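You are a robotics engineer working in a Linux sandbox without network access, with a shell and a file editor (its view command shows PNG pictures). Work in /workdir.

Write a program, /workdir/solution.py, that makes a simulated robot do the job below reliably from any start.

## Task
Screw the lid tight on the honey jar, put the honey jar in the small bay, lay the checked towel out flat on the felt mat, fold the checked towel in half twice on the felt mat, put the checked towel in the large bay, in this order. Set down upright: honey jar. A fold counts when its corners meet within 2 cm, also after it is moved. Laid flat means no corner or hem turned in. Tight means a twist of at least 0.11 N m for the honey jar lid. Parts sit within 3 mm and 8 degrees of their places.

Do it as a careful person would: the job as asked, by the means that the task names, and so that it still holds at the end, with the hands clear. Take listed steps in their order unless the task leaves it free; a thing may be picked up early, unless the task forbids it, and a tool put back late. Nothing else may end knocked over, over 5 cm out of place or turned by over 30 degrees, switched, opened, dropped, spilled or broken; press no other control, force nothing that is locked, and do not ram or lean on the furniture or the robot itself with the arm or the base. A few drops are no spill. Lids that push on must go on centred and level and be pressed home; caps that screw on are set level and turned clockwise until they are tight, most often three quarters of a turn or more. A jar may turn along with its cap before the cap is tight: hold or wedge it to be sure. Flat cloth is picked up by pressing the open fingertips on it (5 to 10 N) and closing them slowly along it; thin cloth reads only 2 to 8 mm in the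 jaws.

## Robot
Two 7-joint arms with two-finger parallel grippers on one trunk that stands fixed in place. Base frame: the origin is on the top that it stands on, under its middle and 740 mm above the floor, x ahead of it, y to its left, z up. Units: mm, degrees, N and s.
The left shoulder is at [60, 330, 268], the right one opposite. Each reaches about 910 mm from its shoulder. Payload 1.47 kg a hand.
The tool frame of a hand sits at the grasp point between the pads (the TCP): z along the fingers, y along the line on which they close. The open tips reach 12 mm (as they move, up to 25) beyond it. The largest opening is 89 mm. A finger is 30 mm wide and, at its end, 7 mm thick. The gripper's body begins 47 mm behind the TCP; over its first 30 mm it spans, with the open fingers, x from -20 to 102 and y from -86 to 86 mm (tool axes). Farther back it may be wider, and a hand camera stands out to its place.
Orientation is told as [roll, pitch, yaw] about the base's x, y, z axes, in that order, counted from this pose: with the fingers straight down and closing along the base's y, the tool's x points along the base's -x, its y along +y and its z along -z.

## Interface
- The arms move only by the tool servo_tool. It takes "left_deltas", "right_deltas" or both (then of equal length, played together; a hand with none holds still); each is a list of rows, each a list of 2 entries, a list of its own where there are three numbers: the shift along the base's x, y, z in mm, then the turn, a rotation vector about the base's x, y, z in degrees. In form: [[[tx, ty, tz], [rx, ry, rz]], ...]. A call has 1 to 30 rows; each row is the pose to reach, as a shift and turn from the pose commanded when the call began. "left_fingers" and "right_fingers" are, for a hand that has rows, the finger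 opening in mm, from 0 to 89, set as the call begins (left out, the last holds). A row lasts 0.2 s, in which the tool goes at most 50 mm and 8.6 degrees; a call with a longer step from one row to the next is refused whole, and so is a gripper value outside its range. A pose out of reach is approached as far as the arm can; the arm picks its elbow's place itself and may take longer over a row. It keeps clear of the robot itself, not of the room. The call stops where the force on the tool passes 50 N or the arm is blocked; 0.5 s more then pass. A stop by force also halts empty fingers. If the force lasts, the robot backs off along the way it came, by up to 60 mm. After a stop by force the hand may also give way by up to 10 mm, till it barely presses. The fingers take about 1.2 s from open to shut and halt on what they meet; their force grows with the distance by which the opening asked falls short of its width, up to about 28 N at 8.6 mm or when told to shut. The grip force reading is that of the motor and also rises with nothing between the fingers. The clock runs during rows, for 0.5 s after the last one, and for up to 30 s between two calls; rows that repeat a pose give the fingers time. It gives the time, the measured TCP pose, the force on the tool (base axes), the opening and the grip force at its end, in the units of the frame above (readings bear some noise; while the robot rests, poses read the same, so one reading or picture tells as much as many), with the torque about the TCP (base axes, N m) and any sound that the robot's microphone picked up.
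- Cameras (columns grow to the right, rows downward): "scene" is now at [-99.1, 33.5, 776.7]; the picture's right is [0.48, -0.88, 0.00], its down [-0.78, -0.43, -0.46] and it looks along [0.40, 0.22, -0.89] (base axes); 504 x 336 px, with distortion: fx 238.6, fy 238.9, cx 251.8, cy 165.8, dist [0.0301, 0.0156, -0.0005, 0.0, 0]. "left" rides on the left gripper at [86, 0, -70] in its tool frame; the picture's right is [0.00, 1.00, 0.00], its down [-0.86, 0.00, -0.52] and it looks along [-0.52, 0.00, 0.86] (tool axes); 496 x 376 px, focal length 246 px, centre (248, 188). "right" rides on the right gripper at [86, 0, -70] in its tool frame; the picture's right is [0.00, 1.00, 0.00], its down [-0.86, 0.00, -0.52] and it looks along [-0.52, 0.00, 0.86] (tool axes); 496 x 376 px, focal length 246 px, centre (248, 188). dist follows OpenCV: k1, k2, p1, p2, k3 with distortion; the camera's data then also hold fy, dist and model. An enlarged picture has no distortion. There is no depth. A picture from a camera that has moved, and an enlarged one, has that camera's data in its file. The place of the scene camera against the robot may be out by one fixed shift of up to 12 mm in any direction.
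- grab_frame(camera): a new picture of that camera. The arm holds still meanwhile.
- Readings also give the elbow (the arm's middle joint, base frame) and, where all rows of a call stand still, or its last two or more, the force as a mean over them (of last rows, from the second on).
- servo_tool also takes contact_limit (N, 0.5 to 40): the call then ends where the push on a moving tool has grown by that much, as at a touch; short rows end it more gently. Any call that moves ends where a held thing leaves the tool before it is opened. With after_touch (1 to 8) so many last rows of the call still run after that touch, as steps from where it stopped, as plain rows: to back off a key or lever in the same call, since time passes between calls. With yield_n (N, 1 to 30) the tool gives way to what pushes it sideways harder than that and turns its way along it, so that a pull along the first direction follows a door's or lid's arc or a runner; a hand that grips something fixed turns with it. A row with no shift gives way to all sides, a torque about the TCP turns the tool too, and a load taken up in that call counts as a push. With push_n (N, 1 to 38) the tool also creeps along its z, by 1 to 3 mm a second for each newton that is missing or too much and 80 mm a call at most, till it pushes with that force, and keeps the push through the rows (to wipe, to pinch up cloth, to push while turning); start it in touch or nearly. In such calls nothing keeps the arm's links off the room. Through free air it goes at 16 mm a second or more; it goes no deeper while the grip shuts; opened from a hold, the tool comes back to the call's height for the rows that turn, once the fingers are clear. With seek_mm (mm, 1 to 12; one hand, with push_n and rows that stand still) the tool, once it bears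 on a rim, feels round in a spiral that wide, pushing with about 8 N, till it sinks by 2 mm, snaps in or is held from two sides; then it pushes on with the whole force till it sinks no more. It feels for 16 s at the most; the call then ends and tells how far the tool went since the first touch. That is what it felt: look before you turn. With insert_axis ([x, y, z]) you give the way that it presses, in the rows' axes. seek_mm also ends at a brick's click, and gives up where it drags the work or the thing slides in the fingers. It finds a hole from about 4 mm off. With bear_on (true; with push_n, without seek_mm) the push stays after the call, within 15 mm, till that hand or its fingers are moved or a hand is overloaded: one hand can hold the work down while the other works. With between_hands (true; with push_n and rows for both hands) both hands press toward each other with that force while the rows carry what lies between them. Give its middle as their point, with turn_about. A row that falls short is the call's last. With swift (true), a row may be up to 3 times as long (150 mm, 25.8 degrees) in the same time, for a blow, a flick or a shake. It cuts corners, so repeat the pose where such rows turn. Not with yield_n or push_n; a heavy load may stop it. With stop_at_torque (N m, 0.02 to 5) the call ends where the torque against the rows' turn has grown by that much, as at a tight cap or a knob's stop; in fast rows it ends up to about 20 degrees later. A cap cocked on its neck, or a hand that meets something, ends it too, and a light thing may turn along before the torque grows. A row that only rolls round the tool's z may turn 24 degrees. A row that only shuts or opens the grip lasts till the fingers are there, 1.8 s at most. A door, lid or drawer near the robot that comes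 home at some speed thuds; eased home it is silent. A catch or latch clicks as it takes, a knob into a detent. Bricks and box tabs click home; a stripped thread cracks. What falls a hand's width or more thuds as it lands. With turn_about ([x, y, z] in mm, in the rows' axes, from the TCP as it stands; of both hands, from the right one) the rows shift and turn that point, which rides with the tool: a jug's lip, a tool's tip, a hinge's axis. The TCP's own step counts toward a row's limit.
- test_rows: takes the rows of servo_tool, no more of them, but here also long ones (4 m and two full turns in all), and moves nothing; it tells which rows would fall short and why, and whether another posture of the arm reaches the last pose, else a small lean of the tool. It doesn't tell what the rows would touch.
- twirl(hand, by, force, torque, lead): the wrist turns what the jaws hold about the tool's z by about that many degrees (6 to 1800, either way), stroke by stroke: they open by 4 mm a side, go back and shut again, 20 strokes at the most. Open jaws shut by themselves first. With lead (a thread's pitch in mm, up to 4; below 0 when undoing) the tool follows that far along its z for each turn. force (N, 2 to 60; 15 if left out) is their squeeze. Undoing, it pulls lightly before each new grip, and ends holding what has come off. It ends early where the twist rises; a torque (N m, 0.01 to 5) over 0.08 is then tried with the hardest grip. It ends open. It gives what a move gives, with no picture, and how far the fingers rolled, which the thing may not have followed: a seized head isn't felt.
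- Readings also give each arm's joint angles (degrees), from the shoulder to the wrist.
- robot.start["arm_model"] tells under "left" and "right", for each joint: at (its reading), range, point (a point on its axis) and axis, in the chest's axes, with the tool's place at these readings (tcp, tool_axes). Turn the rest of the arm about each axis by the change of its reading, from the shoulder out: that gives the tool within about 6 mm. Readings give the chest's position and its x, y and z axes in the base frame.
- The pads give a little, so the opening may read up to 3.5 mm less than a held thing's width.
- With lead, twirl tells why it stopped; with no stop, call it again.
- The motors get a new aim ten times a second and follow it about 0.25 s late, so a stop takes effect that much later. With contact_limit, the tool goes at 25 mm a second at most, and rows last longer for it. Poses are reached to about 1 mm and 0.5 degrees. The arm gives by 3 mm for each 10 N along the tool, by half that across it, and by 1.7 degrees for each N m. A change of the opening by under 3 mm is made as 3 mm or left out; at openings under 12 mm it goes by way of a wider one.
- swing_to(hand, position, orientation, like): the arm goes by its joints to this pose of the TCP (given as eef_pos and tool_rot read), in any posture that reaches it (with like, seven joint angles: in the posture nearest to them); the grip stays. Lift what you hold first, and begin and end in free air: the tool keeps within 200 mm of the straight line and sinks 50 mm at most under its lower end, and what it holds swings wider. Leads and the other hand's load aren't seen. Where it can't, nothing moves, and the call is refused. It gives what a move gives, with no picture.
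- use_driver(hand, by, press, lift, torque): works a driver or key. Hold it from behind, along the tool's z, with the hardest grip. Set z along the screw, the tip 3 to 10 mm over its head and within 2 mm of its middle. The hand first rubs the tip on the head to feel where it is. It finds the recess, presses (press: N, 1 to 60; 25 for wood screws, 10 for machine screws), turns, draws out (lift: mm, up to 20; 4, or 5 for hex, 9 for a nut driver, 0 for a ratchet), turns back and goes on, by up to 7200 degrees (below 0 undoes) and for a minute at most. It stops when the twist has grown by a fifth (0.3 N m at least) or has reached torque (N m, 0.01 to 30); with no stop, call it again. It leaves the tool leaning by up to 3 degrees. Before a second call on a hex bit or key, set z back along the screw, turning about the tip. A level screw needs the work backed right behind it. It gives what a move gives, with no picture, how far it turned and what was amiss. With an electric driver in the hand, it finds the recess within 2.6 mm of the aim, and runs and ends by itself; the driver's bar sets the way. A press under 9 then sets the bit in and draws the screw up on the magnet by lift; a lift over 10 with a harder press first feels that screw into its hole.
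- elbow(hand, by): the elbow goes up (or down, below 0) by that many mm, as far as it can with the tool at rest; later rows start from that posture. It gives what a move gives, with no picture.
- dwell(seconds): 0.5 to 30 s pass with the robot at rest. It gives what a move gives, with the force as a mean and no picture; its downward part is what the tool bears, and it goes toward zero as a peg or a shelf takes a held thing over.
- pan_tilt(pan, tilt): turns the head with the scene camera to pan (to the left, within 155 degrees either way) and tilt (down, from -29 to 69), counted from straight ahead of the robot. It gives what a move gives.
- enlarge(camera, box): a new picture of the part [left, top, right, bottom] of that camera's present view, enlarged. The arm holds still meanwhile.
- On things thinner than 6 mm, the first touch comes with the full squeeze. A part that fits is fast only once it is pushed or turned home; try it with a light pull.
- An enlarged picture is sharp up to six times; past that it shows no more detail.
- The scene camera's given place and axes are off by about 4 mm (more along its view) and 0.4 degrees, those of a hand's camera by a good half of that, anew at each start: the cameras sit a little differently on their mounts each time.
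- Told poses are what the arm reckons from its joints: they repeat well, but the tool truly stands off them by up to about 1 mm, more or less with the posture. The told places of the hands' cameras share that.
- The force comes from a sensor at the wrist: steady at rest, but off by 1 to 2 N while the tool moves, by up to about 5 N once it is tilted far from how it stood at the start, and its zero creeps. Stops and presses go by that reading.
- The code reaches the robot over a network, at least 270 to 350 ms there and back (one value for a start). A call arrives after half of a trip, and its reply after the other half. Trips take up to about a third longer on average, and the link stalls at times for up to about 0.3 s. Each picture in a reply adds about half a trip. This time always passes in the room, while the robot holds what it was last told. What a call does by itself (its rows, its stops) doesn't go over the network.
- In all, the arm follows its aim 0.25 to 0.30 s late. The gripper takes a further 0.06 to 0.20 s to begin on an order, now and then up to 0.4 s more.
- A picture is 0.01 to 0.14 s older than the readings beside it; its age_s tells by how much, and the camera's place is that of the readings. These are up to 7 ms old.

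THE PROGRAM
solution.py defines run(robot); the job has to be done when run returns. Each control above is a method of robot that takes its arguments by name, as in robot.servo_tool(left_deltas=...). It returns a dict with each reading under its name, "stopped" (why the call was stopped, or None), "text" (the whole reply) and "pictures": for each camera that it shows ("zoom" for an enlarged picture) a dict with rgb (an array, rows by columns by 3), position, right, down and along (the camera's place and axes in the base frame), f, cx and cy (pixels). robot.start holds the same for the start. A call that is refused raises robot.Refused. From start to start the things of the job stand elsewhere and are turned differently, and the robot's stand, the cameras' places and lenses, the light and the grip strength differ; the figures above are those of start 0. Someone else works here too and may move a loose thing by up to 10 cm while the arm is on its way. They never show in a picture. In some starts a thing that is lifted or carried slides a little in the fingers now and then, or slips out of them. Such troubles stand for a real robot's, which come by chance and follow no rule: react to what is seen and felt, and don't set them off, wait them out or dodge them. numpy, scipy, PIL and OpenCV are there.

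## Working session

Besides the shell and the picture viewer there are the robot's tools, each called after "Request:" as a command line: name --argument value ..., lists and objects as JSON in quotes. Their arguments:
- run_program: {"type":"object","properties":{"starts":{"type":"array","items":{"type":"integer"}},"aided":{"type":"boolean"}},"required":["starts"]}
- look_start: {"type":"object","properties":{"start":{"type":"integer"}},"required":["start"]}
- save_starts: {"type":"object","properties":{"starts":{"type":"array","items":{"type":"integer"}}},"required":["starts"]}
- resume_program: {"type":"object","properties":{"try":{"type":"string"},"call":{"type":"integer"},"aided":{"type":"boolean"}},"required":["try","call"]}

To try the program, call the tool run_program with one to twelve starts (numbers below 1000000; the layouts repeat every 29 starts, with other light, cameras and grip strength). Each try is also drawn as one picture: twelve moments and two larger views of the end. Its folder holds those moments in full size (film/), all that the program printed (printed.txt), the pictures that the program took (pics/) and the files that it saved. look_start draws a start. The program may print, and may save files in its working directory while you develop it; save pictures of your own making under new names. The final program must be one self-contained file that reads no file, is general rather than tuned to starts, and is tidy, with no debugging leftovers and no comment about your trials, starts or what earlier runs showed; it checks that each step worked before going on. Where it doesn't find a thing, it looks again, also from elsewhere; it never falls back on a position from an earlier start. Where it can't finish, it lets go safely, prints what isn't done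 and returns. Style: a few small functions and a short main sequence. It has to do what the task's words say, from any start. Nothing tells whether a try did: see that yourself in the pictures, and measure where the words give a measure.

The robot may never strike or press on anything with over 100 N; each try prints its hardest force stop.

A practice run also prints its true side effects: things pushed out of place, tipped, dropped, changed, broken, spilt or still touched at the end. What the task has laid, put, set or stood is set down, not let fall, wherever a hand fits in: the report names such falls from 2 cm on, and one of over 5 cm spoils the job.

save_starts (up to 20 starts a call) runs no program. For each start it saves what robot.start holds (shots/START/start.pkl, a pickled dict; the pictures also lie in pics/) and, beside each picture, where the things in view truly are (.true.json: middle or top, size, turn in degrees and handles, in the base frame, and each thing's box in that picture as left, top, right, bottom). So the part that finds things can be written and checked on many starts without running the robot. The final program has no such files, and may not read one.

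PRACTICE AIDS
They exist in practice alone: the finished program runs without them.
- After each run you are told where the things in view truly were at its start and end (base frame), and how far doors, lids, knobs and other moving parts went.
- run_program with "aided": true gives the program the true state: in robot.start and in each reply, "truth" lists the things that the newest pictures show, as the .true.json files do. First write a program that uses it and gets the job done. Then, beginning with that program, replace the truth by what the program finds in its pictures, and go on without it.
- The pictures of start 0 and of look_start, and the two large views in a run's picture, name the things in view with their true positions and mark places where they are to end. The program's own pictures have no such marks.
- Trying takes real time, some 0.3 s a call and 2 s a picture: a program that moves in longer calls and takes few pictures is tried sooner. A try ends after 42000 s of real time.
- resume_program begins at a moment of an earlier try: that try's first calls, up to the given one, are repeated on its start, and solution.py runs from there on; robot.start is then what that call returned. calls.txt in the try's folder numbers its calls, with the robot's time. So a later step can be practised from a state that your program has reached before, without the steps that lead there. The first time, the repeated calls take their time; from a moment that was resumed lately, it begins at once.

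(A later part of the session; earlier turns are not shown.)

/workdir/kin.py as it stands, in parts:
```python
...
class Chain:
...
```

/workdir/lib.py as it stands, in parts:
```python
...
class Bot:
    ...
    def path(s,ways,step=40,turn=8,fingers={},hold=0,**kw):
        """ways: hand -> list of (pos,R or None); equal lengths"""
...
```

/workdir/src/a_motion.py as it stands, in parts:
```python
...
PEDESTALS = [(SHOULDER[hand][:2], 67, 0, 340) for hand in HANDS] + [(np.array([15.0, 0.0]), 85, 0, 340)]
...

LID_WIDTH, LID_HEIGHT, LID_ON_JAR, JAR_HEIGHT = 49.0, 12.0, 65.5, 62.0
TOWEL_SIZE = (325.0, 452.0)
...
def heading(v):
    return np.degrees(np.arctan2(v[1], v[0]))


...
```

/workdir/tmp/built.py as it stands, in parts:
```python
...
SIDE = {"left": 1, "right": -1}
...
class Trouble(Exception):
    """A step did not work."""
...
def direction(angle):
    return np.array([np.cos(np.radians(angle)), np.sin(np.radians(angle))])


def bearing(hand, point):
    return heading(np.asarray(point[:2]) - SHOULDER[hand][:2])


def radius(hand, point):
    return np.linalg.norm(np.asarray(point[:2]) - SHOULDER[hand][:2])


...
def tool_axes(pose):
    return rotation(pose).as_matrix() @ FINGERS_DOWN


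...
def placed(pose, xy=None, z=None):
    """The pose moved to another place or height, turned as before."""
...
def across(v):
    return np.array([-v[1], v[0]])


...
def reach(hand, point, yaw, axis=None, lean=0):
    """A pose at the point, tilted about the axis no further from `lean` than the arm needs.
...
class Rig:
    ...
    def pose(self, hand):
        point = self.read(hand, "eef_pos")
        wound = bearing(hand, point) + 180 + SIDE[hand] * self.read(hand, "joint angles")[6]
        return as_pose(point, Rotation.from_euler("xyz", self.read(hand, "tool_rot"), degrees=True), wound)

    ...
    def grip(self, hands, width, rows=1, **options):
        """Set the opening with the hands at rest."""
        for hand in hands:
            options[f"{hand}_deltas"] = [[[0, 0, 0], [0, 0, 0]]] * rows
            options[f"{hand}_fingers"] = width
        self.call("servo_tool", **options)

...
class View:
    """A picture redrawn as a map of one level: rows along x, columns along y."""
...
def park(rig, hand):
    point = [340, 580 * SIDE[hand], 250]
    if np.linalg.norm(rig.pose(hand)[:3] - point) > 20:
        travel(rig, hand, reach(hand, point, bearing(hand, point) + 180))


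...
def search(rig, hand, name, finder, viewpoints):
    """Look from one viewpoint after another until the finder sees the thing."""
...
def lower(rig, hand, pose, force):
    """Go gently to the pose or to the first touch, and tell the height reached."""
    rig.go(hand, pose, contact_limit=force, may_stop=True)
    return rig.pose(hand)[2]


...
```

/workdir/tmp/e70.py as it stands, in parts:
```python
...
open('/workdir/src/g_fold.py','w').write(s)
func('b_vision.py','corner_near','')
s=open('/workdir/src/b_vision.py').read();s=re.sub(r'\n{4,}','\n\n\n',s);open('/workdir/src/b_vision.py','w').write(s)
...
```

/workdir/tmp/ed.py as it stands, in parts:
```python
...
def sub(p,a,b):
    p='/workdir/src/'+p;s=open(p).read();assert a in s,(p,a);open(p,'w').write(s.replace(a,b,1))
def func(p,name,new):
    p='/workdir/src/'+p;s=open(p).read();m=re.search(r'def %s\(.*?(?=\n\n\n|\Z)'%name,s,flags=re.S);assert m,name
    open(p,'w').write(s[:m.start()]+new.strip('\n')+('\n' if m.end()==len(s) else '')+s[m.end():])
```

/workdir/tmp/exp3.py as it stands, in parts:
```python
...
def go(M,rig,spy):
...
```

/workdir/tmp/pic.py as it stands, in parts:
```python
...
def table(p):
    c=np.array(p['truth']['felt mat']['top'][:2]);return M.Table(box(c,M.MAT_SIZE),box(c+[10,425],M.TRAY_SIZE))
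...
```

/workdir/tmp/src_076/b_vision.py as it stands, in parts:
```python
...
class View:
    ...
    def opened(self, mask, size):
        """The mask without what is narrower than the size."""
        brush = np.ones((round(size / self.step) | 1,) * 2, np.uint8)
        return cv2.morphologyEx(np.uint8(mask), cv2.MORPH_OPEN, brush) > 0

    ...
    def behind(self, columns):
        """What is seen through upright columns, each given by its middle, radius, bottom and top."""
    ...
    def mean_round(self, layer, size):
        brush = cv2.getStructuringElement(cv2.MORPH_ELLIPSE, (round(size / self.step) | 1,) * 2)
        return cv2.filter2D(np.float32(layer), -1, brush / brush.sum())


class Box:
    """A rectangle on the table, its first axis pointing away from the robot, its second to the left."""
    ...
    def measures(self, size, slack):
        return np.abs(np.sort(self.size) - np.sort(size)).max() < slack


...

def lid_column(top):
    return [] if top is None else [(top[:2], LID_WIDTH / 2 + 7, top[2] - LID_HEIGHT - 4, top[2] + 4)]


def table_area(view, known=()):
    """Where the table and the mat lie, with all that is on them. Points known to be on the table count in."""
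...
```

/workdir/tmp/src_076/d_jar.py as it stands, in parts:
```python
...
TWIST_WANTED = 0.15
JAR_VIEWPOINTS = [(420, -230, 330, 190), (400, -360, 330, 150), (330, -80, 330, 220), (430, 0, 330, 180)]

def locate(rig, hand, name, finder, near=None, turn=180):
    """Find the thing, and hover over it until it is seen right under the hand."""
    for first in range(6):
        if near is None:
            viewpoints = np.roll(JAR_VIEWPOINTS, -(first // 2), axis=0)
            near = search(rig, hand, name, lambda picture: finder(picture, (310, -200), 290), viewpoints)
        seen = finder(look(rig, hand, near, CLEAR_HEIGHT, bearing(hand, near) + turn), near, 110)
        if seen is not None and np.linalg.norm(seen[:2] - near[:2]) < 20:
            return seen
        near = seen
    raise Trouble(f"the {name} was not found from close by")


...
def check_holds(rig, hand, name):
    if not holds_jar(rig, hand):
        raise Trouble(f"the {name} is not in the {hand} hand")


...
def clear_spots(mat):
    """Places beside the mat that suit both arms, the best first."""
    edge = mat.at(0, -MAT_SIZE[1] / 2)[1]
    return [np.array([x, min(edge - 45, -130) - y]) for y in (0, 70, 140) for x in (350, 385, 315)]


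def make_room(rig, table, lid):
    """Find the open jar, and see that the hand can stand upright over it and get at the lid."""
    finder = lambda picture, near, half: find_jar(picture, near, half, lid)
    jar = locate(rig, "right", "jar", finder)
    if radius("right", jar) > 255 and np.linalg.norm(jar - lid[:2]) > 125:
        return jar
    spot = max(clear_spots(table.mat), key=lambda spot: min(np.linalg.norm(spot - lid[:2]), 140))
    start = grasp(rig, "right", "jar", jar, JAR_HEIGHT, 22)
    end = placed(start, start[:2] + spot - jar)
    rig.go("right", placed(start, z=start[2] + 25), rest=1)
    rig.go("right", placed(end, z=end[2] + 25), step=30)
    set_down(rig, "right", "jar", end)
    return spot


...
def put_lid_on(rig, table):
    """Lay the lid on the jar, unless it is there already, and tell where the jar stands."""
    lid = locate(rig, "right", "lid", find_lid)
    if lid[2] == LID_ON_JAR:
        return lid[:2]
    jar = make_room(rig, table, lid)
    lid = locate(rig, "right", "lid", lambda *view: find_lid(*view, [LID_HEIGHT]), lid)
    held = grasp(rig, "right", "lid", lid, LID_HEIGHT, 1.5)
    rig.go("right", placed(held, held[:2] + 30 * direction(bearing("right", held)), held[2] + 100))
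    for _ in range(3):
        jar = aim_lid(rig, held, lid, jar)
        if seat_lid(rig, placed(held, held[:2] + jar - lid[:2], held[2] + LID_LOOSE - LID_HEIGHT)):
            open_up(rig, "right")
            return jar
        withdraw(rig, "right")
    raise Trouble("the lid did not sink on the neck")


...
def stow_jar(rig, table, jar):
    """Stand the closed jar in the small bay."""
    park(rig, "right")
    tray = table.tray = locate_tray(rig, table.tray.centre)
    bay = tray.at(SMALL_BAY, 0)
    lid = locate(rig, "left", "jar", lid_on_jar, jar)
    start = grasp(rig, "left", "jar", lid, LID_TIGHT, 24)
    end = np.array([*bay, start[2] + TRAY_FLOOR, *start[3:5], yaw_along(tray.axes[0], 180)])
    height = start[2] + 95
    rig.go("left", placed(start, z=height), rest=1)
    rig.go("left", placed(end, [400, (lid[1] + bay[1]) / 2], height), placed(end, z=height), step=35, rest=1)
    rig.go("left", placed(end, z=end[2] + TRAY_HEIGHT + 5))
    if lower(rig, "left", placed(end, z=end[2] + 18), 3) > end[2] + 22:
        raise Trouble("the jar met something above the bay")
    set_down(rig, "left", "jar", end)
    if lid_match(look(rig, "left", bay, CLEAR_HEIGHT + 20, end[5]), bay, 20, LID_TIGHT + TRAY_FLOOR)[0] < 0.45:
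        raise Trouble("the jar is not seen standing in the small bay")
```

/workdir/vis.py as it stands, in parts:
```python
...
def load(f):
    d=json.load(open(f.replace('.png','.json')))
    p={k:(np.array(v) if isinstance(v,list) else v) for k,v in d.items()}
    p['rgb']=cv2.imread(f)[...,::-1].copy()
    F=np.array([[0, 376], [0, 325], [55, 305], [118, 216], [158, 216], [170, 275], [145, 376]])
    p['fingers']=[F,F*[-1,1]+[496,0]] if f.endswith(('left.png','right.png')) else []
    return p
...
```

```bash
cd /workdir && cat > tmp/lj.py <<'E'
import sys,glob,json,cv2,numpy as np
sys.path.insert(0,'/workdir');import dev
M=dev.load()
def pics():
    for r in ('015_start1','019_start23','059_start24','071_start61'):
        for f in sorted(glob.glob(f'runs/{r}/my/*.json')):
            d=json.load(open(f));t=d.get('truth',{})
            if t.get('honey jar',{}).get('tilt',0)>80 and 'zoom' not in f and 'scene' not in f:
                p={k:np.array(v) if isinstance(v,list) else v for k,v in d.items()}
                p['rgb']=cv2.imread(f.replace('.json','.png'))[...,::-1]
                p['fingers']=[M.FINGER_IN_VIEW,M.FINGER_IN_VIEW*[-1,1]+[496,0]]
                yield f,p,np.array(t['honey jar']['centre']),np.array(t['honey jar lid']['centre'])
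if __name__=='__main__':
  T=[]
  for f,p,c,l in pics():
    v=M.View(p,c,60,25.5,0.5)
    if v.seen.mean()<0.6:continue
    print(f,p['position'],c,l)
    g=lambda a,lo,hi:cv2.applyColorMap(np.uint8(np.clip((a-lo)/(hi-lo),0,1)*255),cv2.COLORMAP_JET)
    T.append(np.vstack([np.uint8(v.rgb[...,::-1]),g(v.red,-.4,.4),g(v.blue,-1.2,.2)]))
  cv2.imwrite('tmp/m.png',cv2.resize(np.hstack(T[:10]),None,fx=.65,fy=.65))
E
python3 tmp/lj.py; cat tmp/fake.py | head -90
```

```text
runs/019_start23/my/083_left.json [ 396.3 -201.9  210.8] [ 289. -138.   25.] [ 261. -141.   25.]
runs/019_start23/my/085_left.json [ 496.9 -203.1  405. ] [ 289. -138.   25.] [ 261. -141.   25.]
runs/019_start23/my/089_left.json [395.9 -24.8 400.1] [ 289. -138.   25.] [ 261. -141.   25.]
runs/019_start23/my/091_left.json [516.1   0.  400.9] [ 289. -138.   25.] [ 261. -141.   25.]
runs/019_start23/my/095_left.json [495.  168.5 481.1] [ 289. -138.   25.] [ 261. -141.   25.]
runs/019_start23/my/107_right.json [383.7 168.1 291. ] [ 289. -138.   25.] [ 261. -141.   25.]
runs/019_start23/my/109_right.json [373.  282.3 289.8] [ 289. -138.   25.] [ 261. -141.   25.]
runs/019_start23/my/111_right.json [373.6 364.6 298.5] [ 289. -138.   25.] [ 261. -141.   25.]
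runs/019_start23/my/125_left.json [ 383.1 -166.4  290.4] [ 289. -138.   25.] [ 261. -141.   25.]
runs/019_start23/my/141_left.json [495.  167.6 481.2] [ 290. -149.   25.] [ 263. -152.   25.]
runs/019_start23/my/152_right.json [383.  167.3 290.7] [ 290. -149.   25.] [ 263. -152.   25.]
runs/019_start23/my/167_left.json [ 382.7 -166.7  291. ] [ 290. -149.   25.] [ 263. -152.   25.]
runs/019_start23/my/184_right.json [423.8 -31.2 290.5] [ 290. -149.   25.] [ 263. -152.   25.]
runs/019_start23/my/186_right.json [ 409.  -119.2  290.5] [ 290. -149.   25.] [ 263. -152.   25.]
runs/019_start23/my/200_left.json [494.7 168.3 480.3] [ 310. -137.   25.] [ 284. -142.   25.]
runs/019_start23/my/202_left.json [489.4 -12.  290.8] [ 310. -137.   25.] [ 284. -142.   25.]
runs/019_start23/my/212_right.json [383.5 167.2 290.4] [ 310. -137.   25.] [ 284. -142.   25.]
runs/019_start23/my/214_right.json [372.1 284.1 290. ] [ 310. -137.   25.] [ 284. -142.   25.]
runs/019_start23/my/230_left.json [ 384.4 -166.2  290.8] [ 310. -137.   25.] [ 284. -142.   25.]
runs/019_start23/my/232_left.json [ 371.6 -283.1  291.1] [ 310. -137.   25.] [ 284. -142.   25.]
runs/019_start23/my/234_left.json [ 360.2 -386.6  303.9] [ 310. -137.   25.] [ 284. -142.   25.]
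runs/019_start23/my/236_left.json [ 486.9 -359.8  317.2] [ 310. -137.   25.] [ 284. -142.   25.]
runs/019_start23/my/250_right.json [383.3 167.3 290.4] [ 310. -137.   25.] [ 284. -142.   25.]
runs/059_start24/my/099_left.json [ 496.6 -203.5  406.1] [ 458. -219.   25.] [ 481. -205.   25.]
runs/059_start24/my/101_left.json [ 453.2 -359.4  427.3] [ 458. -219.   25.] [ 481. -205.   25.]
runs/059_start24/my/103_left.json [395.2 -24.3 400.7] [ 458. -219.   25.] [ 481. -205.   25.]
runs/059_start24/my/105_left.json [515.8  -1.2 400.6] [ 458. -219.   25.] [ 481. -205.   25.]
runs/059_start24/my/109_left.json [491.5 117.2 481.1] [ 458. -219.   25.] [ 481. -205.   25.]
runs/059_start24/my/121_right.json [384.4 167.  290.7] [ 458. -219.   25.] [ 481. -205.   25.]
runs/059_start24/my/178_right.json [367.8 -26.4 290.1] [ 458. -219.   25.] [ 481. -205.   25.]
runs/059_start24/my/197_left.json [491.9 117.4 480.3] [ 458. -219.   25.] [ 481. -205.   25.]
runs/059_start24/my/224_left.json [492.3 117.2 480.8] [ 458. -219.   25.] [ 481. -205.   25.]
runs/059_start24/my/301_left.json [491.9 118.1 481.1] [ 458. -219.   25.] [ 481. -205.   25.]
runs/059_start24/my/305_left.json [490.7 117.2 480.8] [ 458. -219.   25.] [ 481. -205.   25.]
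runs/059_start24/my/317_right.json [383.1 167.6 290. ] [ 458. -219.   25.] [ 481. -205.   25.]
runs/059_start24/my/335_left.json [492.2 117.7 480.9] [ 458. -219.   25.] [ 481. -205.   25.]
runs/059_start24/my/347_right.json [383.7 166.4 290.5] [ 458. -219.   25.] [ 481. -205.   25.]
runs/071_start61/my/083_left.json [ 393.3 -232.2  210.9] [ 303. -194.   25.] [ 283. -212.   25.]
runs/071_start61/my/085_left.json [ 496.8 -203.9  405.8] [ 303. -194.   25.] [ 283. -212.   25.]
runs/071_start61/my/089_left.json [395.3 -24.4 401.2] [ 303. -194.   25.] [ 283. -212.   25.]
runs/071_start61/my/091_left.json [515.9  -1.3 399.7] [ 303. -194.   25.] [ 283. -212.   25.]
# dry run with a kinematic stand-in, to catch plain coding errors
import sys,os,pickle;sys.path.insert(0,'/workdir');os.chdir('/workdir/tmp')
import dev,numpy as np,vis,glob
from scipy.spatial.transform import Rotation as R
M=dev.load()
class B(M.Box):
    def __init__(s,c,size): s.centre=np.array(c,float);s.size=np.array(size,float);s.axes=np.eye(2)
class Fake:
    class Refused(Exception):pass
    def __init__(s):
        s.start=pickle.load(open('/workdir/shots/0/start.pkl','rb'));s.s={k:v for k,v in s.start.items() if k.startswith(('left','right'))};s.t=0;s.w=50;s.tq=0;s.n=0
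    def setp(s,h,p,r):
        s.s[h+'_eef_pos']=list(p);s.s[h+'_tool_rot']=list(r.as_euler('xyz',degrees=True))
    def out(s): s.n+=1;return {**s.s,'stopped':None,'text':'','time':s.t}
    def servo_tool(s,**k):
        for h in M.HANDS:
            rows=k.get(h+'_deltas')
            if not rows: continue
            assert len(rows)<=30
            P=np.array([[0,0,0]]+[r[0] for r in rows]);Q=R.from_rotvec([[0,0,0]]+[r[1] for r in rows],degrees=True)
            assert np.linalg.norm(np.diff(P,axis=0),axis=1).max()<=50
            d=np.degrees((Q[1:]*Q[:-1].inv()).magnitude()).max();assert d<=8.6 or 'push_n' in k,d
            s.setp(h,np.add(s.s[h+'_eef_pos'],rows[-1][0]),Q[-1]*R.from_euler('xyz',s.s[h+'_tool_rot'],degrees=True))
            j=list(s.s[h+'_joint angles']);j[6]+=M.SIDE[h]*sum((Q[i+1]*Q[i].inv()).as_rotvec(degrees=True)[2] for i in range(len(rows)));s.s[h+'_joint angles']=j
            if h+'_fingers' in k: s.s[h+'_gripper_width']=k[h+'_fingers'] or s.w
            if 'push_n' in k: s.s[h+'_force']=[0,0,-2.2]
            if 'stop_at_torque' in k: s.s[h+'_ft_torque']=[0,0,.2]
        s.t+=len(k.get('left_deltas') or k['right_deltas'])*.2+.9
        return s.out()
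    def swing_to(s,hand,position,orientation,like):
        s.setp(hand,position,R.from_euler('xyz',orientation,degrees=True));s.s[hand+'_joint angles']=like;s.t+=3.5;return s.out()
    def grab_frame(s,camera): return {'pictures':{camera:None}}
import warnings;warnings.simplefilter('ignore')
f=Fake();rig=M.Rig(f);MAT=np.array(eval(os.environ.get('MAT','265,110')));mat=B(MAT,(410,550));tray=B(MAT+[10,425],(400,244))
M.find_mat=lambda p:mat;M.find_tray=lambda p:tray
M.find_lid=lambda p,near,half,levels=(12,):np.array([200.,-200,levels[0]]) if half>200 else np.array([*near[:2],levels[0]],float)
M.cloth_ahead=lambda *a:3.
M.lid_match=lambda *a:(.8,None)
M.find_jar=lambda p,near,half,lid=None:np.array([230.,-300]) if half>200 else np.array(near[:2],float)
def rect(c,a,b): 
    k=np.array([[a,b],[a,-b],[-a,-b],[-a,b],[a,b]])/2+c;return np.vstack([np.linspace(k[i],k[i+1],200)[:-1] for i in range(4)])
S={'o':rect([310,70],300,450)}
M.find_towel=lambda p,tray,near,half:S['o']
M.Rig.picture=lambda s,h:None;M.Rig.overview=lambda s:None
M.upper_flap=lambda p,o:('right',np.array([480.,-90]))
def see_tip(rig,hand,tray,near,toward):
    M.look(rig,hand,near,220);return rect(near-np.where(toward>=0,1,-1)*[100,100],200,200)
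M.see_tip=see_tip
M.View=lambda *a:type('V',(),{'rgb':np.zeros((3,3,3))})
M.Rig.picture=lambda s,h:{'rgb':np.ones((3,3,3))}
Fake.dwell=lambda s,**k:s.out()
M.find_towel=lambda p,tray,near,half,z=0:S['o']
if __name__=='__main__':
    M.VARIANT.update(eval(os.environ.get('V','{}')))
    f.w=50;S['o']=rect(MAT+[45,-40],333,460)
    table=M.survey(rig);jar=M.close_jar(rig,table);M.stow_jar(rig,table,jar);print(f.t,f.n);f.w=4
    corners=M.spread(rig,table);print(f.t)
    M.find_brink=lambda p,near:near[0]
    M.VARIANT['slack']=99;M.find_in_bay=lambda *a:S['o']
    M.corner_near=lambda o,due,*n:due
    def sf2(rig,t,due):
        c=due-81*M.OUTWARD+113*M.ALONG;S['o']=rect([0,0],170,236)@np.array([M.OUTWARD,M.ALONG])+c;return due
    M.see_right_corner=sf2
    if 'v' in sys.argv:
        old=f.servo_tool;import kin;CH={h:kin.Chain(f.start,h) for h in M.HANDS};Q={};PT={}
        def st(**k):
            r=old(**k);rig.state.update(r);out=[]
            for h in M.HANDS:
                if h+'_deltas' in k:
                    p=rig.pose(h);a=M.bearing(h,p);q,e=CH[h].ik(p[:3],M.tool_axes(p),Q.get(h,np.array([-M.SIDE[h]*a,0,0,130,0,60,M.SIDE[h]*(p[5]-a-180)])),w3=.01);Q[h]=q;PT[h]=np.vstack([CH[h].fk(q)[2][[3,5,6]],p[:3]])
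                    out.append(f"{h[0]}{p.round().astype(int)}q{q.round().astype(int)}e{e:.0f}")
            line=lambda P:np.vstack([np.linspace(P[i],P[i+1],12) for i in range(3)])
            d=np.linalg.norm(line(PT['left'])[:24,None]-line(PT['right'])[None],axis=-1).min() if len(PT)==2 else 0
            print(round(f.t),[x.name for x in __import__('traceback').extract_stack() if x.name not in('go','move','call','st','grip')][-1],*out,'d%.0f'%d);return r
        f.servo_tool=st
        sw=f.swing_to
        def sw2(hand,**k):Q.pop(hand,None);return sw(hand,**k)
        f.swing_to=sw2
        if os.environ.get('FINE'):
            mv=rig.move
            def mv2(ways,*a,**k):
                for i in range(len(next(iter(ways.values())))):r=mv({h:ways[h][i:i+1] for h in ways},*a,**k)
                return r
            rig.move=mv2
    M.spread=lambda *a:corners;M.fold_and_stow(rig,table);print(f.t,f.n);M.let_go(rig)
```

View /workdir/tmp/m.png

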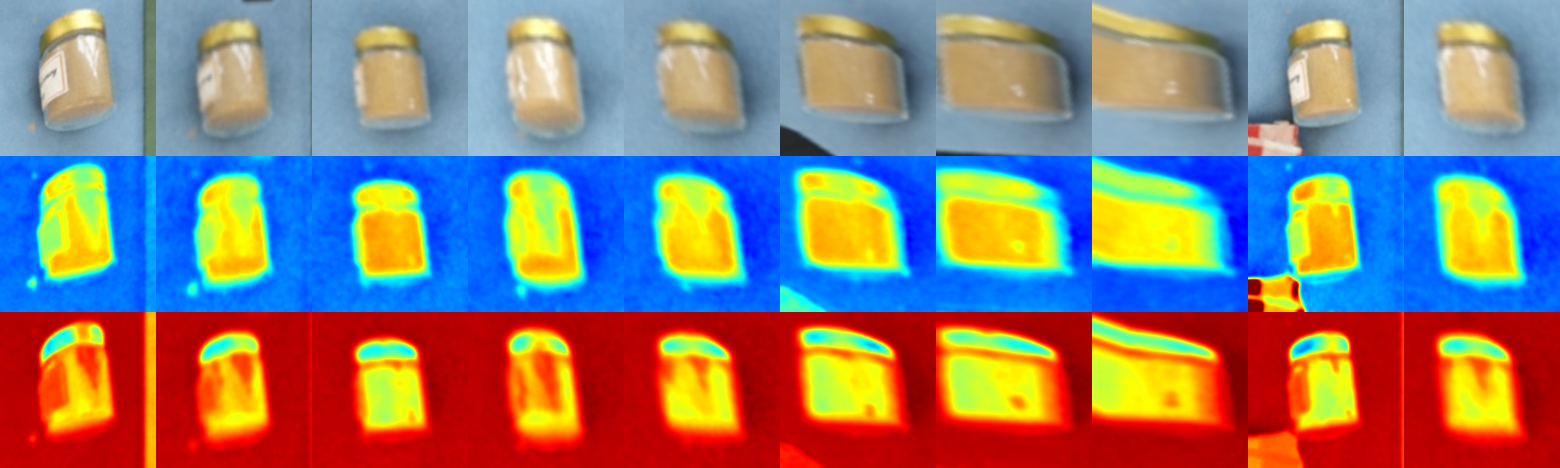

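```bash
cd /workdir && cat tmp/ed.py; cat kin.py | head -50; python3 - <<'E'
import sys;sys.path.insert(0,'/workdir/tmp')
from ed import *
sub('b_vision.py','''def lid_column(top):''','''def find_lying_jar(picture, near, half):
    """The middle of the closed jar that lies on its side and the way its lid points, or None."""
    view = View(picture, near, half + 45, JAR_WIDTH / 2, 1.0 if half < 150 else 1.5)
    warm = view.seen & table_area(view) & ~view.behind(PEDESTALS) & (view.red > -0.1)
    gold = view.opened(warm & (-view.blue - 1.5 * view.red > 0.25), 3)
    _, labels = cv2.connectedComponents(np.uint8(view.opened(view.mean_round(warm, 7) > 0.4, 11)))
    for label in np.unique(labels[gold & (labels > 0)]):
        jar, lid = Box(view.xy[labels == label]), view.xy[gold & (labels == label)].mean(0)
        if jar.measures(np.add([JAR_WIDTH, JAR_HEIGHT], 5), 14) and np.linalg.norm(lid - jar.centre) > 17:
            return jar.centre, max([*jar.axes, *-jar.axes], key=lambda axis: axis @ (lid - jar.centre))
    return None


def lid_column(top):''')
sub('a_motion.py','LID_WIDTH, LID_HEIGHT, LID_ON_JAR, JAR_HEIGHT = 49.0, 12.0, 65.5, 62.0','LID_WIDTH, LID_HEIGHT, LID_ON_JAR, JAR_WIDTH, JAR_HEIGHT = 49.0, 12.0, 65.5, 51.0, 62.0')
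E
cat > tmp/lj2.py <<'E'
import sys;sys.path.insert(0,'/workdir/tmp')
from lj import *
for f,p,c,l in pics():
    v=M.View(p,c,40,25.5,2)
    if v.seen.mean()<0.95 or np.linalg.norm(p['position'][:2]-c[:2])>0.65*p['position'][2]:continue
    for near,half in((c,110),((310,-200),290)):
        r=M.find_lying_jar(p,near,half)
        print(f[5:],p['position']-c,half,None if r is None else (r[0]-c[:2],round((M.heading(r[1])-M.heading(l-c)+180)%360-180)))
E
python3 tmp/lj2.py
```

```text
import re
def sub(p,a,b):
    p='/workdir/src/'+p;s=open(p).read();assert a in s,(p,a);open(p,'w').write(s.replace(a,b,1))
def func(p,name,new):
    p='/workdir/src/'+p;s=open(p).read();m=re.search(r'def %s\(.*?(?=\n\n\n|\Z)'%name,s,flags=re.S);assert m,name
    open(p,'w').write(s[:m.start()]+new.strip('\n')+('\n' if m.end()==len(s) else '')+s[m.end():])
import numpy as np, pickle
from scipy.spatial.transform import Rotation as Rot
from scipy.optimize import least_squares
DOWN=np.diag([-1.,1,-1])
def rot(roll=0,pitch=0,yaw=0): return Rot.from_euler('xyz',[roll,pitch,yaw],degrees=True).as_matrix()@DOWN
def rpy(R): return Rot.from_matrix(R@DOWN).as_euler('xyz',degrees=True)
class Chain:
    def __init__(s,start,hand):
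        m=start['arm_model'][hand]
        s.at=np.array(m['at']);s.rng=np.array(m['range']);c=np.array(start['chest position'])
        s.pt=np.array(m['point'])+c;s.ax=np.array(m['axis']);s.ax/=np.linalg.norm(s.ax,axis=1)[:,None]
        s.tcp=np.array(m['tcp'])+c;s.R=np.array(m['tool_axes']).T
    def fk(s,q):
        R=np.eye(3);t=np.zeros(3);pts=[];axs=[]
        for i in range(7):
            pts.append(R@s.pt[i]+t);axs.append(R@s.ax[i])
            Q=Rot.from_rotvec(s.ax[i]*np.radians(q[i]-s.at[i])).as_matrix()
            t=t+R@(s.pt[i]-Q@s.pt[i]);R=R@Q
        return R@s.tcp+t,R@s.R,np.array(pts),np.array(axs)
    def ik(s,p,R,q0,w3=0.02,w=0.002):
        def f(q):
            a,B,_,_=s.fk(q)
            return np.r_[a-p,np.degrees(Rot.from_matrix(B@R.T).as_rotvec())*3,w3*(q[2]-q0[2]),w*(q-q0)]
        r=least_squares(f,np.clip(q0,s.rng[:,0]+3,s.rng[:,1]-3),bounds=(s.rng[:,0]+2,s.rng[:,1]-2))
        return r.x,np.linalg.norm(r.fun[:6])
if __name__=='__main__':
    np.set_printoptions(precision=1,suppress=True,linewidth=150)
    st=pickle.load(open('shots/0/start.pkl','rb'))
    for h in ('left','right'):
        c=Chain(st,h)
        p,R,pts,axs=c.fk(np.zeros(7));print(h,p,rpy(R));print(np.c_[pts,axs])
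    for s in range(29):
        st=pickle.load(open(f'shots/{s}/start.pkl','rb'))
        print(s,st['left_joint angles'],st['left_elbow'],st['right_joint angles'],st['right_elbow'])
019_start23/my/083_left.json [107.3 -63.9 185.8] 110 None
019_start23/my/083_left.json [107.3 -63.9 185.8] 290 None
019_start23/my/085_left.json [207.9 -65.1 380. ] 110 (array([ 0.7, -2. ]), -2)
019_start23/my/085_left.json [207.9 -65.1 380. ] 290 (array([ 0.6, -2.3]), 0)
019_start23/my/089_left.json [106.9 113.2 375.1] 110 (array([-3.4, -1.3]), 0)
019_start23/my/089_left.json [106.9 113.2 375.1] 290 (array([-3.5,  0.5]), -6)
019_start23/my/125_left.json [ 94.1 -28.4 265.4] 110 None
019_start23/my/125_left.json [ 94.1 -28.4 265.4] 290 None
019_start23/my/167_left.json [ 92.7 -17.7 266. ] 110 None
019_start23/my/167_left.json [ 92.7 -17.7 266. ] 290 None
019_start23/my/184_right.json [133.8 117.8 265.5] 110 None
019_start23/my/184_right.json [133.8 117.8 265.5] 290 None
019_start23/my/186_right.json [119.   29.8 265.5] 110 None
019_start23/my/186_right.json [119.   29.8 265.5] 290 None
019_start23/my/230_left.json [ 74.4 -29.2 265.8] 110 (array([-5.1, -6. ]), 0)
019_start23/my/230_left.json [ 74.4 -29.2 265.8] 290 (array([-4.9, -6.5]), 0)
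019_start23/my/232_left.json [  61.6 -146.1  266.1] 110 (array([-3.9, -3.5]), 1)
019_start23/my/232_left.json [  61.6 -146.1  266.1] 290 (array([-3.9, -3.6]), 0)
059_start24/my/099_left.json [ 38.6  15.5 381.1] 110 (array([-2.1, -0.7]), 2)
059_start24/my/099_left.json [ 38.6  15.5 381.1] 290 (array([-1.9, -0.4]), 0)
059_start24/my/103_left.json [-62.8 194.7 375.7] 110 (array([-2.8, -0.2]), 0)
059_start24/my/103_left.json [-62.8 194.7 375.7] 290 (array([-2.8, -0.3]), 0)
059_start24/my/105_left.json [ 57.8 217.8 375.6] 110 (array([-3.7,  0. ]), 1)
059_start24/my/105_left.json [ 57.8 217.8 375.6] 290 (array([-3.8, -0. ]), 1)
071_start61/my/083_left.json [ 90.3 -38.2 185.9] 110 (array([-10.9,   0.4]), 0)
071_start61/my/083_left.json [ 90.3 -38.2 185.9] 290 (array([-10.3,  -0.1]), 1)
071_start61/my/085_left.json [193.8  -9.9 380.8] 110 (array([-8. , -3.2]), 0)
071_start61/my/085_left.json [193.8  -9.9 380.8] 290 (array([-7.4, -3.9]), 3)
071_start61/my/089_left.json [ 92.3 169.6 376.2] 110 None
071_start61/my/089_left.json [ 92.3 169.6 376.2] 290 None
```

```bash
cd /workdir && python3 - <<'E'
import sys;sys.path.insert(0,'/workdir/tmp')
from ed import *
func('b_vision.py','find_lying_jar','''def find_lying_jar(picture, near, half):
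    """The middle of the closed jar that lies on its side and the way its lid points, or None."""
    view = View(picture, near, half + 45, JAR_WIDTH / 2, 1.0 if half < 150 else 1.5)
    warm = view.seen & table_area(view) & ~view.behind(PEDESTALS) & (view.red > -0.1)
    gold = view.opened(warm & (-view.blue - 1.5 * view.red > 0.25), 3)
    _, labels = cv2.connectedComponents(np.uint8(view.opened(view.mean_round(warm, 9) > 0.35, 11)))
    for label in np.unique(labels[gold & (labels > 0)]):
        jar, lid = Box(view.xy[labels == label]), view.xy[gold & (labels == label)].mean(0)
        if jar.measures(np.add([JAR_WIDTH, JAR_HEIGHT], 10), 17) and np.linalg.norm(lid - jar.centre) > 17:
            axis = max([*jar.axes, *-jar.axes], key=lambda axis: axis @ (lid - jar.centre))
            return jar.centre - 3 * axis, axis
    return None''')
E
python3 tmp/lj2.py; python3 - <<'E'
import sys;sys.path.insert(0,'/workdir/tmp');import os;os.chdir('/workdir')
from lj import *
T=[]
for f,p,c,l in pics():
    if f.split('/')[-1][:3] in ('083','125','167','184','186','089'):
        v=M.View(p,c,90,25.5,1);warm=v.seen&M.table_area(v)&~v.behind(M.PEDESTALS)&(v.red>-.1);gold=v.opened(warm&(-v.blue-1.5*v.red>.25),3)
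        T.append(np.vstack([np.uint8(v.rgb[...,::-1]),np.uint8(np.dstack([warm,gold,v.opened(v.mean_round(warm,9)>.35,11)])*255)]))
cv2.imwrite('tmp/m.png',np.hstack(T))
E
```

```text
019_start23/my/083_left.json [107.3 -63.9 185.8] 110 (array([-5.5, -2. ]), -6)
019_start23/my/083_left.json [107.3 -63.9 185.8] 290 (array([-5. , -1.8]), -6)
019_start23/my/085_left.json [207.9 -65.1 380. ] 110 (array([ 3.5, -1.9]), -1)
019_start23/my/085_left.json [207.9 -65.1 380. ] 290 (array([ 3.2, -1. ]), -6)
019_start23/my/089_left.json [106.9 113.2 375.1] 110 (array([0., 0.]), -6)
019_start23/my/089_left.json [106.9 113.2 375.1] 290 (array([ 0.2, -0.2]), -6)
019_start23/my/125_left.json [ 94.1 -28.4 265.4] 110 None
019_start23/my/125_left.json [ 94.1 -28.4 265.4] 290 None
019_start23/my/167_left.json [ 92.7 -17.7 266. ] 110 None
019_start23/my/167_left.json [ 92.7 -17.7 266. ] 290 None
019_start23/my/184_right.json [133.8 117.8 265.5] 110 None
019_start23/my/184_right.json [133.8 117.8 265.5] 290 None
019_start23/my/186_right.json [119.   29.8 265.5] 110 None
019_start23/my/186_right.json [119.   29.8 265.5] 290 None
019_start23/my/230_left.json [ 74.4 -29.2 265.8] 110 (array([-2. , -5.6]), 0)
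019_start23/my/230_left.json [ 74.4 -29.2 265.8] 290 (array([-2.1, -5.6]), 0)
019_start23/my/232_left.json [  61.6 -146.1  266.1] 110 (array([-0.9, -2.9]), 1)
019_start23/my/232_left.json [  61.6 -146.1  266.1] 290 (array([-1., -3.]), 0)
059_start24/my/099_left.json [ 38.6  15.5 381.1] 110 (array([-4.6, -2.3]), 1)
059_start24/my/099_left.json [ 38.6  15.5 381.1] 290 (array([-4.6, -2.2]), 1)
059_start24/my/103_left.json [-62.8 194.7 375.7] 110 (array([-5.3, -1.8]), 0)
059_start24/my/103_left.json [-62.8 194.7 375.7] 290 (array([-5.4, -1.8]), 0)
059_start24/my/105_left.json [ 57.8 217.8 375.6] 110 (array([-6.2, -1.6]), 1)
059_start24/my/105_left.json [ 57.8 217.8 375.6] 290 (array([-6.4, -1.6]), 1)
071_start61/my/083_left.json [ 90.3 -38.2 185.9] 110 (array([-8.5,  2.2]), 1)
071_start61/my/083_left.json [ 90.3 -38.2 185.9] 290 (array([-8.4,  2.2]), 1)
071_start61/my/085_left.json [193.8  -9.9 380.8] 110 (array([-5.6, -1.6]), 3)
071_start61/my/085_left.json [193.8  -9.9 380.8] 290 (array([-5.6, -2.1]), 3)
071_start61/my/089_left.json [ 92.3 169.6 376.2] 110 (array([-4.7, -3.1]), -1)
071_start61/my/089_left.json [ 92.3 169.6 376.2] 290 (array([-4.5, -2.9]), -1)
```

View /workdir/tmp/m.png

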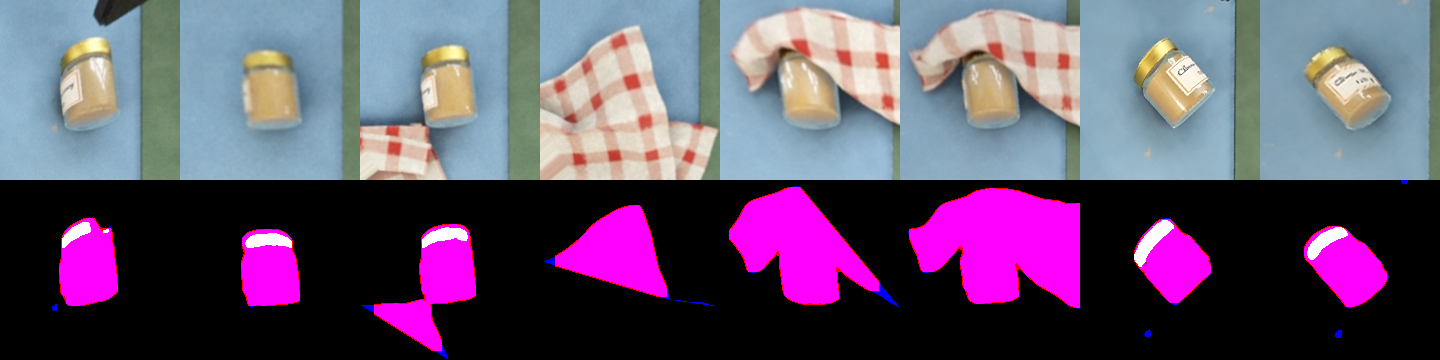

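```bash
cd /workdir && cat > tmp/lj3.py <<'E'
import sys,pickle;sys.path.insert(0,'/workdir')
import dev,kin,numpy as np
M=dev.load();st=pickle.load(open('shots/0/start.pkl','rb'))
for hand in ('right','left'):
  ch=kin.Chain(st,hand);print(hand,ch.rng.tolist())
  for c in ([290,-140],[290,-250],[350,-200],[440,-200],[300,-330]):
    out=[]
    for ang in range(0,360,45):
        b=M.bearing(hand,c);ax=M.direction(b+ang+.1);yaw=b+180+np.clip((ang+180)%360-180,-165,165)
        p=M.reach(hand,[*c,34],yaw,M.across(ax),25)
        q,e=ch.ik(p[:3],M.tool_axes(p),np.array([-M.SIDE[hand]*b,0,0,130,0,60,M.SIDE[hand]*(p[5]-b-180)]),w3=.01)
        out.append(f"{ang}:{p[3:5]@M.across(ax):.0f}/e{e:.0f}/j6={q[5]:.0f},j7={q[6]:.0f}")
    print(c,round(M.radius(hand,c)),*out)
  for c in ([350,-130],[350,-210],[410,-130],[410,-210]):
    b=M.bearing(hand,c);o=M.direction(b)
    for z in(30,110):
      p=np.array([*c,z,*(-65*M.across(o)),b+180])
      q,e=ch.ik(p[:3],M.tool_axes(p),np.array([-M.SIDE[hand]*b,0,0,130,0,60,0]),w3=.01);print(c,z,round(M.radius(hand,c)),q.round(),round(e),ch.fk(q)[2][[3,5]].round())
E
python3 tmp/lj3.py
```

```text
right [[-175.0, 175.0], [-116.0, 118.0], [-175.0, 175.0], [-3.0, 181.0], [-175.0, 175.0], [-95.0, 178.0], [-175.0, 175.0]]
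[290, -140] 298 0:25/e0/j6=55,j7=0 45:25/e0/j6=50,j7=-21 90:25/e0/j6=38,j7=-41 135:25/e0/j6=18,j7=-58 180:14/e0/j6=1,j7=165 225:25/e0/j6=18,j7=58 270:25/e0/j6=38,j7=41 315:25/e0/j6=50,j7=21
[290, -250] 244 0:25/e0/j6=52,j7=0 45:25/e0/j6=48,j7=-19 90:25/e0/j6=38,j7=-39 135:0/e0/j6=24,j7=-135 180:0/e0/j6=24,j7=165 225:0/e0/j6=24,j7=135 270:25/e0/j6=38,j7=39 315:25/e0/j6=48,j7=19
[350, -200] 318 0:25/e0/j6=56,j7=0 45:25/e0/j6=51,j7=-22 90:25/e0/j6=38,j7=-42 135:25/e0/j6=18,j7=-59 180:19/e0/j6=-8,j7=166 225:25/e0/j6=18,j7=59 270:25/e0/j6=38,j7=42 315:25/e0/j6=51,j7=22
[440, -200] 402 0:25/e0/j6=63,j7=0 45:25/e0/j6=56,j7=-25 90:25/e0/j6=41,j7=-47 135:25/e0/j6=19,j7=-66 180:25/e0/j6=-15,j7=165 225:25/e0/j6=19,j7=66 270:25/e0/j6=41,j7=47 315:25/e0/j6=56,j7=25
[300, -330] 240 0:25/e0/j6=52,j7=0 45:25/e0/j6=48,j7=-19 90:25/e0/j6=38,j7=-39 135:-1/e0/j6=25,j7=-137 180:-1/e0/j6=25,j7=165 225:-1/e0/j6=25,j7=137 270:25/e0/j6=38,j7=39 315:25/e0/j6=48,j7=19
[350, -130] 30 352 [114. 100. -45. 168.  21. -93.  90.] 0 [[ -19.  -57.  180.]
 [ 209. -319.  135.]]
[350, -130] 110 352 [ 32.  32.   2. 178.   0. -93.  -1.] 4 [[ 227. -222.  489.]
 [ 140. -273.  153.]]
[350, -210] 30 314 [109. 104. -36. 173.  30. -93.  98.] 0 [[  -1.  -61.  157.]
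 [ 176. -364.  144.]]
[350, -210] 110 314 [ -74.  116.   53.  179.  -14.  -93. -116.] 28 [[ 171. -558.  111.]
 [ 142. -224.  216.]]
[410, -130] 30 403 [ 89.  80. -46. 160.  10. -93.  62.] 0 [[ 104.  -36.  283.]
 [ 236. -307.  102.]]
[410, -130] 110 403 [ 30.  31.   0. 170.  -0. -85.  -0.] 0 [[ 229. -234.  493.]
 [ 188. -257.  145.]]
[410, -210] 30 370 [ 93.  96. -48. 165.  17. -93.  84.] 0 [[  84.  -40.  203.]
 [ 220. -355.  127.]]
[410, -210] 110 370 [ 19.  33.   0. 174.  -0. -92.  -0.] 0 [[ 252. -264.  485.]
 [ 168. -293.  145.]]
left [[-175.0, 175.0], [-116.0, 118.0], [-175.0, 175.0], [-3.0, 181.0], [-175.0, 175.0], [-95.0, 178.0], [-175.0, 175.0]]
[290, -140] 523 0:25/e0/j6=77,j7=-0 45:25/e0/j6=68,j7=30 90:25/e0/j6=47,j7=56 135:25/e0/j6=22,j7=83 180:25/e0/j6=-5,j7=-165 225:25/e0/j6=22,j7=-83 270:25/e0/j6=48,j7=-57 315:25/e0/j6=68,j7=-30
[290, -250] 624 0:16/e0/j6=80,j7=-0 45:21/e0/j6=79,j7=36 90:25/e0/j6=57,j7=65 135:25/e0/j6=27,j7=97 180:25/e0/j6=6,j7=-165 225:25/e0/j6=27,j7=-97 270:25/e0/j6=57,j7=-65 315:21/e0/j6=79,j7=-36
[350, -200] 604 0:20/e0/j6=83,j7=-0 45:25/e0/j6=81,j7=34 90:25/e0/j6=55,j7=63 135:25/e0/j6=26,j7=95 180:25/e0/j6=4,j7=-165 225:25/e0/j6=26,j7=-95 270:25/e0/j6=55,j7=-63 315:25/e0/j6=81,j7=-34
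[440, -200] 652 0:9/e0/j6=72,j7=-0 45:13/e0/j6=73,j7=39 90:25/e0/j6=61,j7=67 135:25/e0/j6=30,j7=101 180:25/e0/j6=9,j7=-165 225:25/e0/j6=30,j7=-101 270:25/e0/j6=61,j7=-68 315:13/e0/j6=73,j7=-39
[300, -330] 702 0:-2/e0/j6=60,j7=-0 45:-3/e0/j6=60,j7=47 90:2/e0/j6=65,j7=88 135:25/e0/j6=35,j7=107 180:25/e0/j6=16,j7=-165 225:25/e0/j6=35,j7=-108 270:2/e0/j6=65,j7=-89 315:-3/e0/j6=60,j7=-47
[350, -130] 30 544 [ 58.  50.   0. 138.  -0. -73.  -0.] 0 [[198. 111. 415.]
 [214.  86.  65.]]
[350, -130] 110 544 [ 58.  33.   0. 146.  -0. -64.  -0.] 0 [[168. 159. 486.]
 [214.  86. 145.]]
[350, -210] 30 613 [ 62.  53.   0. 125.  -0. -62.  -0.] 0 [[185.  97. 404.]
 [229.  15.  65.]]
[350, -210] 110 613 [ 62.  37.   0. 132.  -0. -55.   0.] 0 [[164. 136. 468.]
 [229.  15. 145.]]
[410, -130] 30 578 [ 53.  51.   0. 132.  -0. -68.  -0.] 0 [[218. 122. 411.]
 [255.  74.  65.]]
[410, -130] 110 578 [ 53.  35.   0. 139.  -0. -59.  -0.] 0 [[187. 162. 478.]
 [255.  74. 145.]]
[410, -210] 30 644 [ 57.  54.   0. 119.  -0. -58.  -0.] 0 [[206. 105. 396.]
 [271.   5.  65.]]
[410, -210] 110 644 [ 57.  40.   0. 126.  -0. -51.   0.] 0 [[184. 138. 458.]
 [271.   5. 145.]]
```

```bash
cd /workdir && python3 - <<'E'
import sys;sys.path.insert(0,'/workdir/tmp')
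from ed import *
sub('d_jar.py','''def make_room(rig, table, lid):''','''def grasp_barrel(rig):
    """Take the lying jar across its barrel with the left hand; tell how far that leans toward the lid."""
    middle, axis = search(rig, "left", "jar", lambda picture: find_lying_jar(picture, *JAR_FIELD), JAR_VIEWPOINTS)
    yaw = lambda: bearing("left", middle) + np.clip((heading(axis) - bearing("left", middle) + 180) % 360, 15, 345)
    middle, axis = search(rig, "left", "jar", lambda picture: find_lying_jar(picture, middle, 110),
                          [(*(middle - 30 * axis), z, yaw()) for z in (190, 260)])
    low = reach("left", [*middle, 35], yaw(), across(axis), 30)
    rig.go("left", placed(low, z=95), fingers=80)
    if lower(rig, "left", low, 6) > low[2] + 6:
        raise Trouble("the fingers landed on something at the lying jar")
    rig.grip(["left"], 0)
    check_holds(rig, "left", "jar")
    rig.taken["left"] = rig.pose("left")
    return low[3:5] @ across(axis)


def stand_jar_up(rig, table):
    """Tip the fallen jar upright beside the mat; one that is too far away for that is laid down there first."""
    park(rig, "right")
    spot = clear_spots(table.mat)[0]
    outward = direction(bearing("left", spot))
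    for _ in range(2):
        lean = grasp_barrel(rig)
        turn = 90 * (lean > 15)
        end = np.array([*spot, 33, *((lean - turn) * across(outward)), 180 + heading(outward)])
        rig.go("left", placed(rig.pose("left"), z=70), placed(end, z=70), turn=6)
        check_holds(rig, "left", "jar")
        lower(rig, "left", placed(end, z=18), 2.5)
        rig.grip(["left"], 80)
        del rig.taken["left"]
        rig.go("left", placed(end, z=CLEAR_HEIGHT))
        if turn:
            break
    park(rig, "left")
    return spot


def locate_lid(rig, hand, table, finder, near=None):
    """Find the lid's top; a closed jar that has fallen over is stood up first."""
    with suppress(Trouble):
        return locate(rig, hand, "lid", finder, near)
    return locate(rig, hand, "lid", finder, stand_jar_up(rig, table))


def make_room(rig, table, lid):''')
sub('d_jar.py','lambda picture: finder(picture, (310, -200), 290)','lambda picture: finder(picture, *JAR_FIELD)')
sub('d_jar.py','JAR_VIEWPOINTS = ','JAR_FIELD = (310, -200), 290\nJAR_VIEWPOINTS = ')
sub('d_jar.py','lid = locate(rig, "right", "lid", find_lid)','lid = locate_lid(rig, "right", table, find_lid)')
sub('d_jar.py','lid = locate(rig, "left", "jar", lid_on_jar, jar)','lid = locate_lid(rig, "left", table, lid_on_jar, jar)')
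sub('b_vision.py','return jar.centre - 3 * axis, axis','return jar.centre - 2 * axis, axis')
E
cat tmp/sol_exp.py; cat tmp/exp3.py; grep -n "" runs/071_start61/log.txt | sed -n '/#5[89] /,/#66 /p' | cut -c1-160 | head -20; python3 - <<'E'
import json
d=json.load(open('/workdir/runs/071_start61/my/081_left.json'))
print(d['truth']['felt mat'],d['truth']['gift tray'])
E
```

```text
import sys,os,traceback,time;sys.path.insert(0,'/workdir');sys.path.insert(0,'/workdir/tmp')
import dev, numpy as np
def run(robot):
    M=dev.load();spy=dev.Spy(robot);rig=M.Rig(spy)
    M.print=lambda *a:(print(*a),spy.log('>>>',*a))
    print(time.strftime('%T'))
    import exp3
    try:exp3.go(M,rig,spy)
    except M.Trouble as t:M.print('TROUBLE',t,[f.name for f in traceback.extract_tb(t.__traceback__)][1:])
    print(time.strftime('%T'))
import numpy as np,json,os
MATS={'59':(265,110),'65':(265,110),'63':(315,160),'80':(315,260),'78':(315,110),'58':(265,210)}
def go(M,rig,spy):
    s=os.getcwd().split('start')[-1].split('_')[0];c=MATS[s]
    cfg=json.load(open('/workdir/tmp/exp.json'));M.VARIANT.update(cfg);M.print('VARIANT',M.VARIANT)
    box=lambda c,size:M.Box([np.array(c[:2])+np.array(size)/2*[a,b] for a in(1,-1) for b in(1,-1)])
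    table=M.Table(box(c,M.MAT_SIZE),box(np.add(c,[10,425]),M.TRAY_SIZE))
    for h in M.HANDS:rig.pinched[h]=M.touching_point(rig.pose(h))
    M.draw_strip(rig,table,M.span_of(rig))
    def fold_lengthwise():
        ends={h:M.tips(rig,h)[:2] for h in M.HANDS};M.release(rig,M.HANDS,24);return ends
    packet=M.fold_across(rig,table,fold_lengthwise())
    if cfg.get('stow'):
        M.draw_into_bay(rig,table.tray,M.clamp_packet(rig,table,packet))
153:#58 t=128.1 r=161 servo_tool travel<look left_fingers=89
154:      l [444.4 584.6 399.9] [   0    0 -180] F[0.5 0.  0. ] T[0.01, 0.07, -0.01] w=88.8/0.0 el[ 95 356 562] j7=-33
155:#59 t=128.1 r=162 grab_frame look<search camera=left
156:#60 t=131.4 r=165 swing_to travel<look 
157:      l [ 349.7 -159.3  140.1] [  0   0 121] F[0.1 0.3 0.1] T[-0.04, 0.03, 0.0] w=88.8/0.0 el[145 188 515] j7=0
158:#61 t=131.4 r=166 grab_frame look<locate camera=left
159:#62 t=133.7 r=168 servo_tool grasp<stow_jar left_fingers=72
160:      l [ 350.9 -158.7  100.7] [  0   0 121] F[ 0.3  0.3 -0.1] T[-0.03, 0.04, -0.01] w=71.5/0.0 el[153 176 505] j7=0
161:#63 t=136.9 r=170 servo_tool lower<grasp contact_limit=6
162:      l [ 350.6 -158.9   48.7] [  0   0 121] F[0.2 0.4 0.1] T[-0.05, 0.03, 0.0] w=71.5/0.0 el[164 160 489] j7=0
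163:#64 t=139.2 r=173 servo_tool grasp<stow_jar left_fingers=0
164:      l [ 350.5 -159.3   48.5] [  0   0 121] F[ 0.3 -0.3 -0.2] T[0.0, 0.03, -0.01] w=51.2/27.3 el[164 160 489] j7=0
165:      * honey jar [350, -160, 31] yaw=169 tilt=0
166:      * honey jar lid [350, -160, 58] yaw=7 tilt=0
167:#65 t=140.8 r=175 servo_tool stow_jar<keep_trying 
168:      l [ 351.  -158.9  144.1] [  0   0 121] F[ 0.8  0.5 -0.4] T[-0.06, 0.11, -0.01] w=32.3/1.5 el[146 191 517] j7=0
169:      ! stopped in row 4 (left hand): the held thing left the tool; the commanded pose is now the measured one
170:      * honey jar [350, -157, 31] yaw=173 tilt=0
171:      * honey jar lid [350, -157, 58] yaw=11 tilt=0
172:>>> stow_jar: stopped in row 4 (left hand): the held thing left the tool; the commanded pose is now the measured one
{'name': 'felt mat', 'top': [315.0, 160.0, 3.0], 'size': [550.0, 410.0], 'yaw': 90.0} {'name': 'gift tray', 'centre': [325.0, 585.0, 20.0], 'size': [244.0, 400.0, 40.0], 'yaw': -90.0, 'tilt': 0, 'foot_top_z': [0.0, 40.0]}
```

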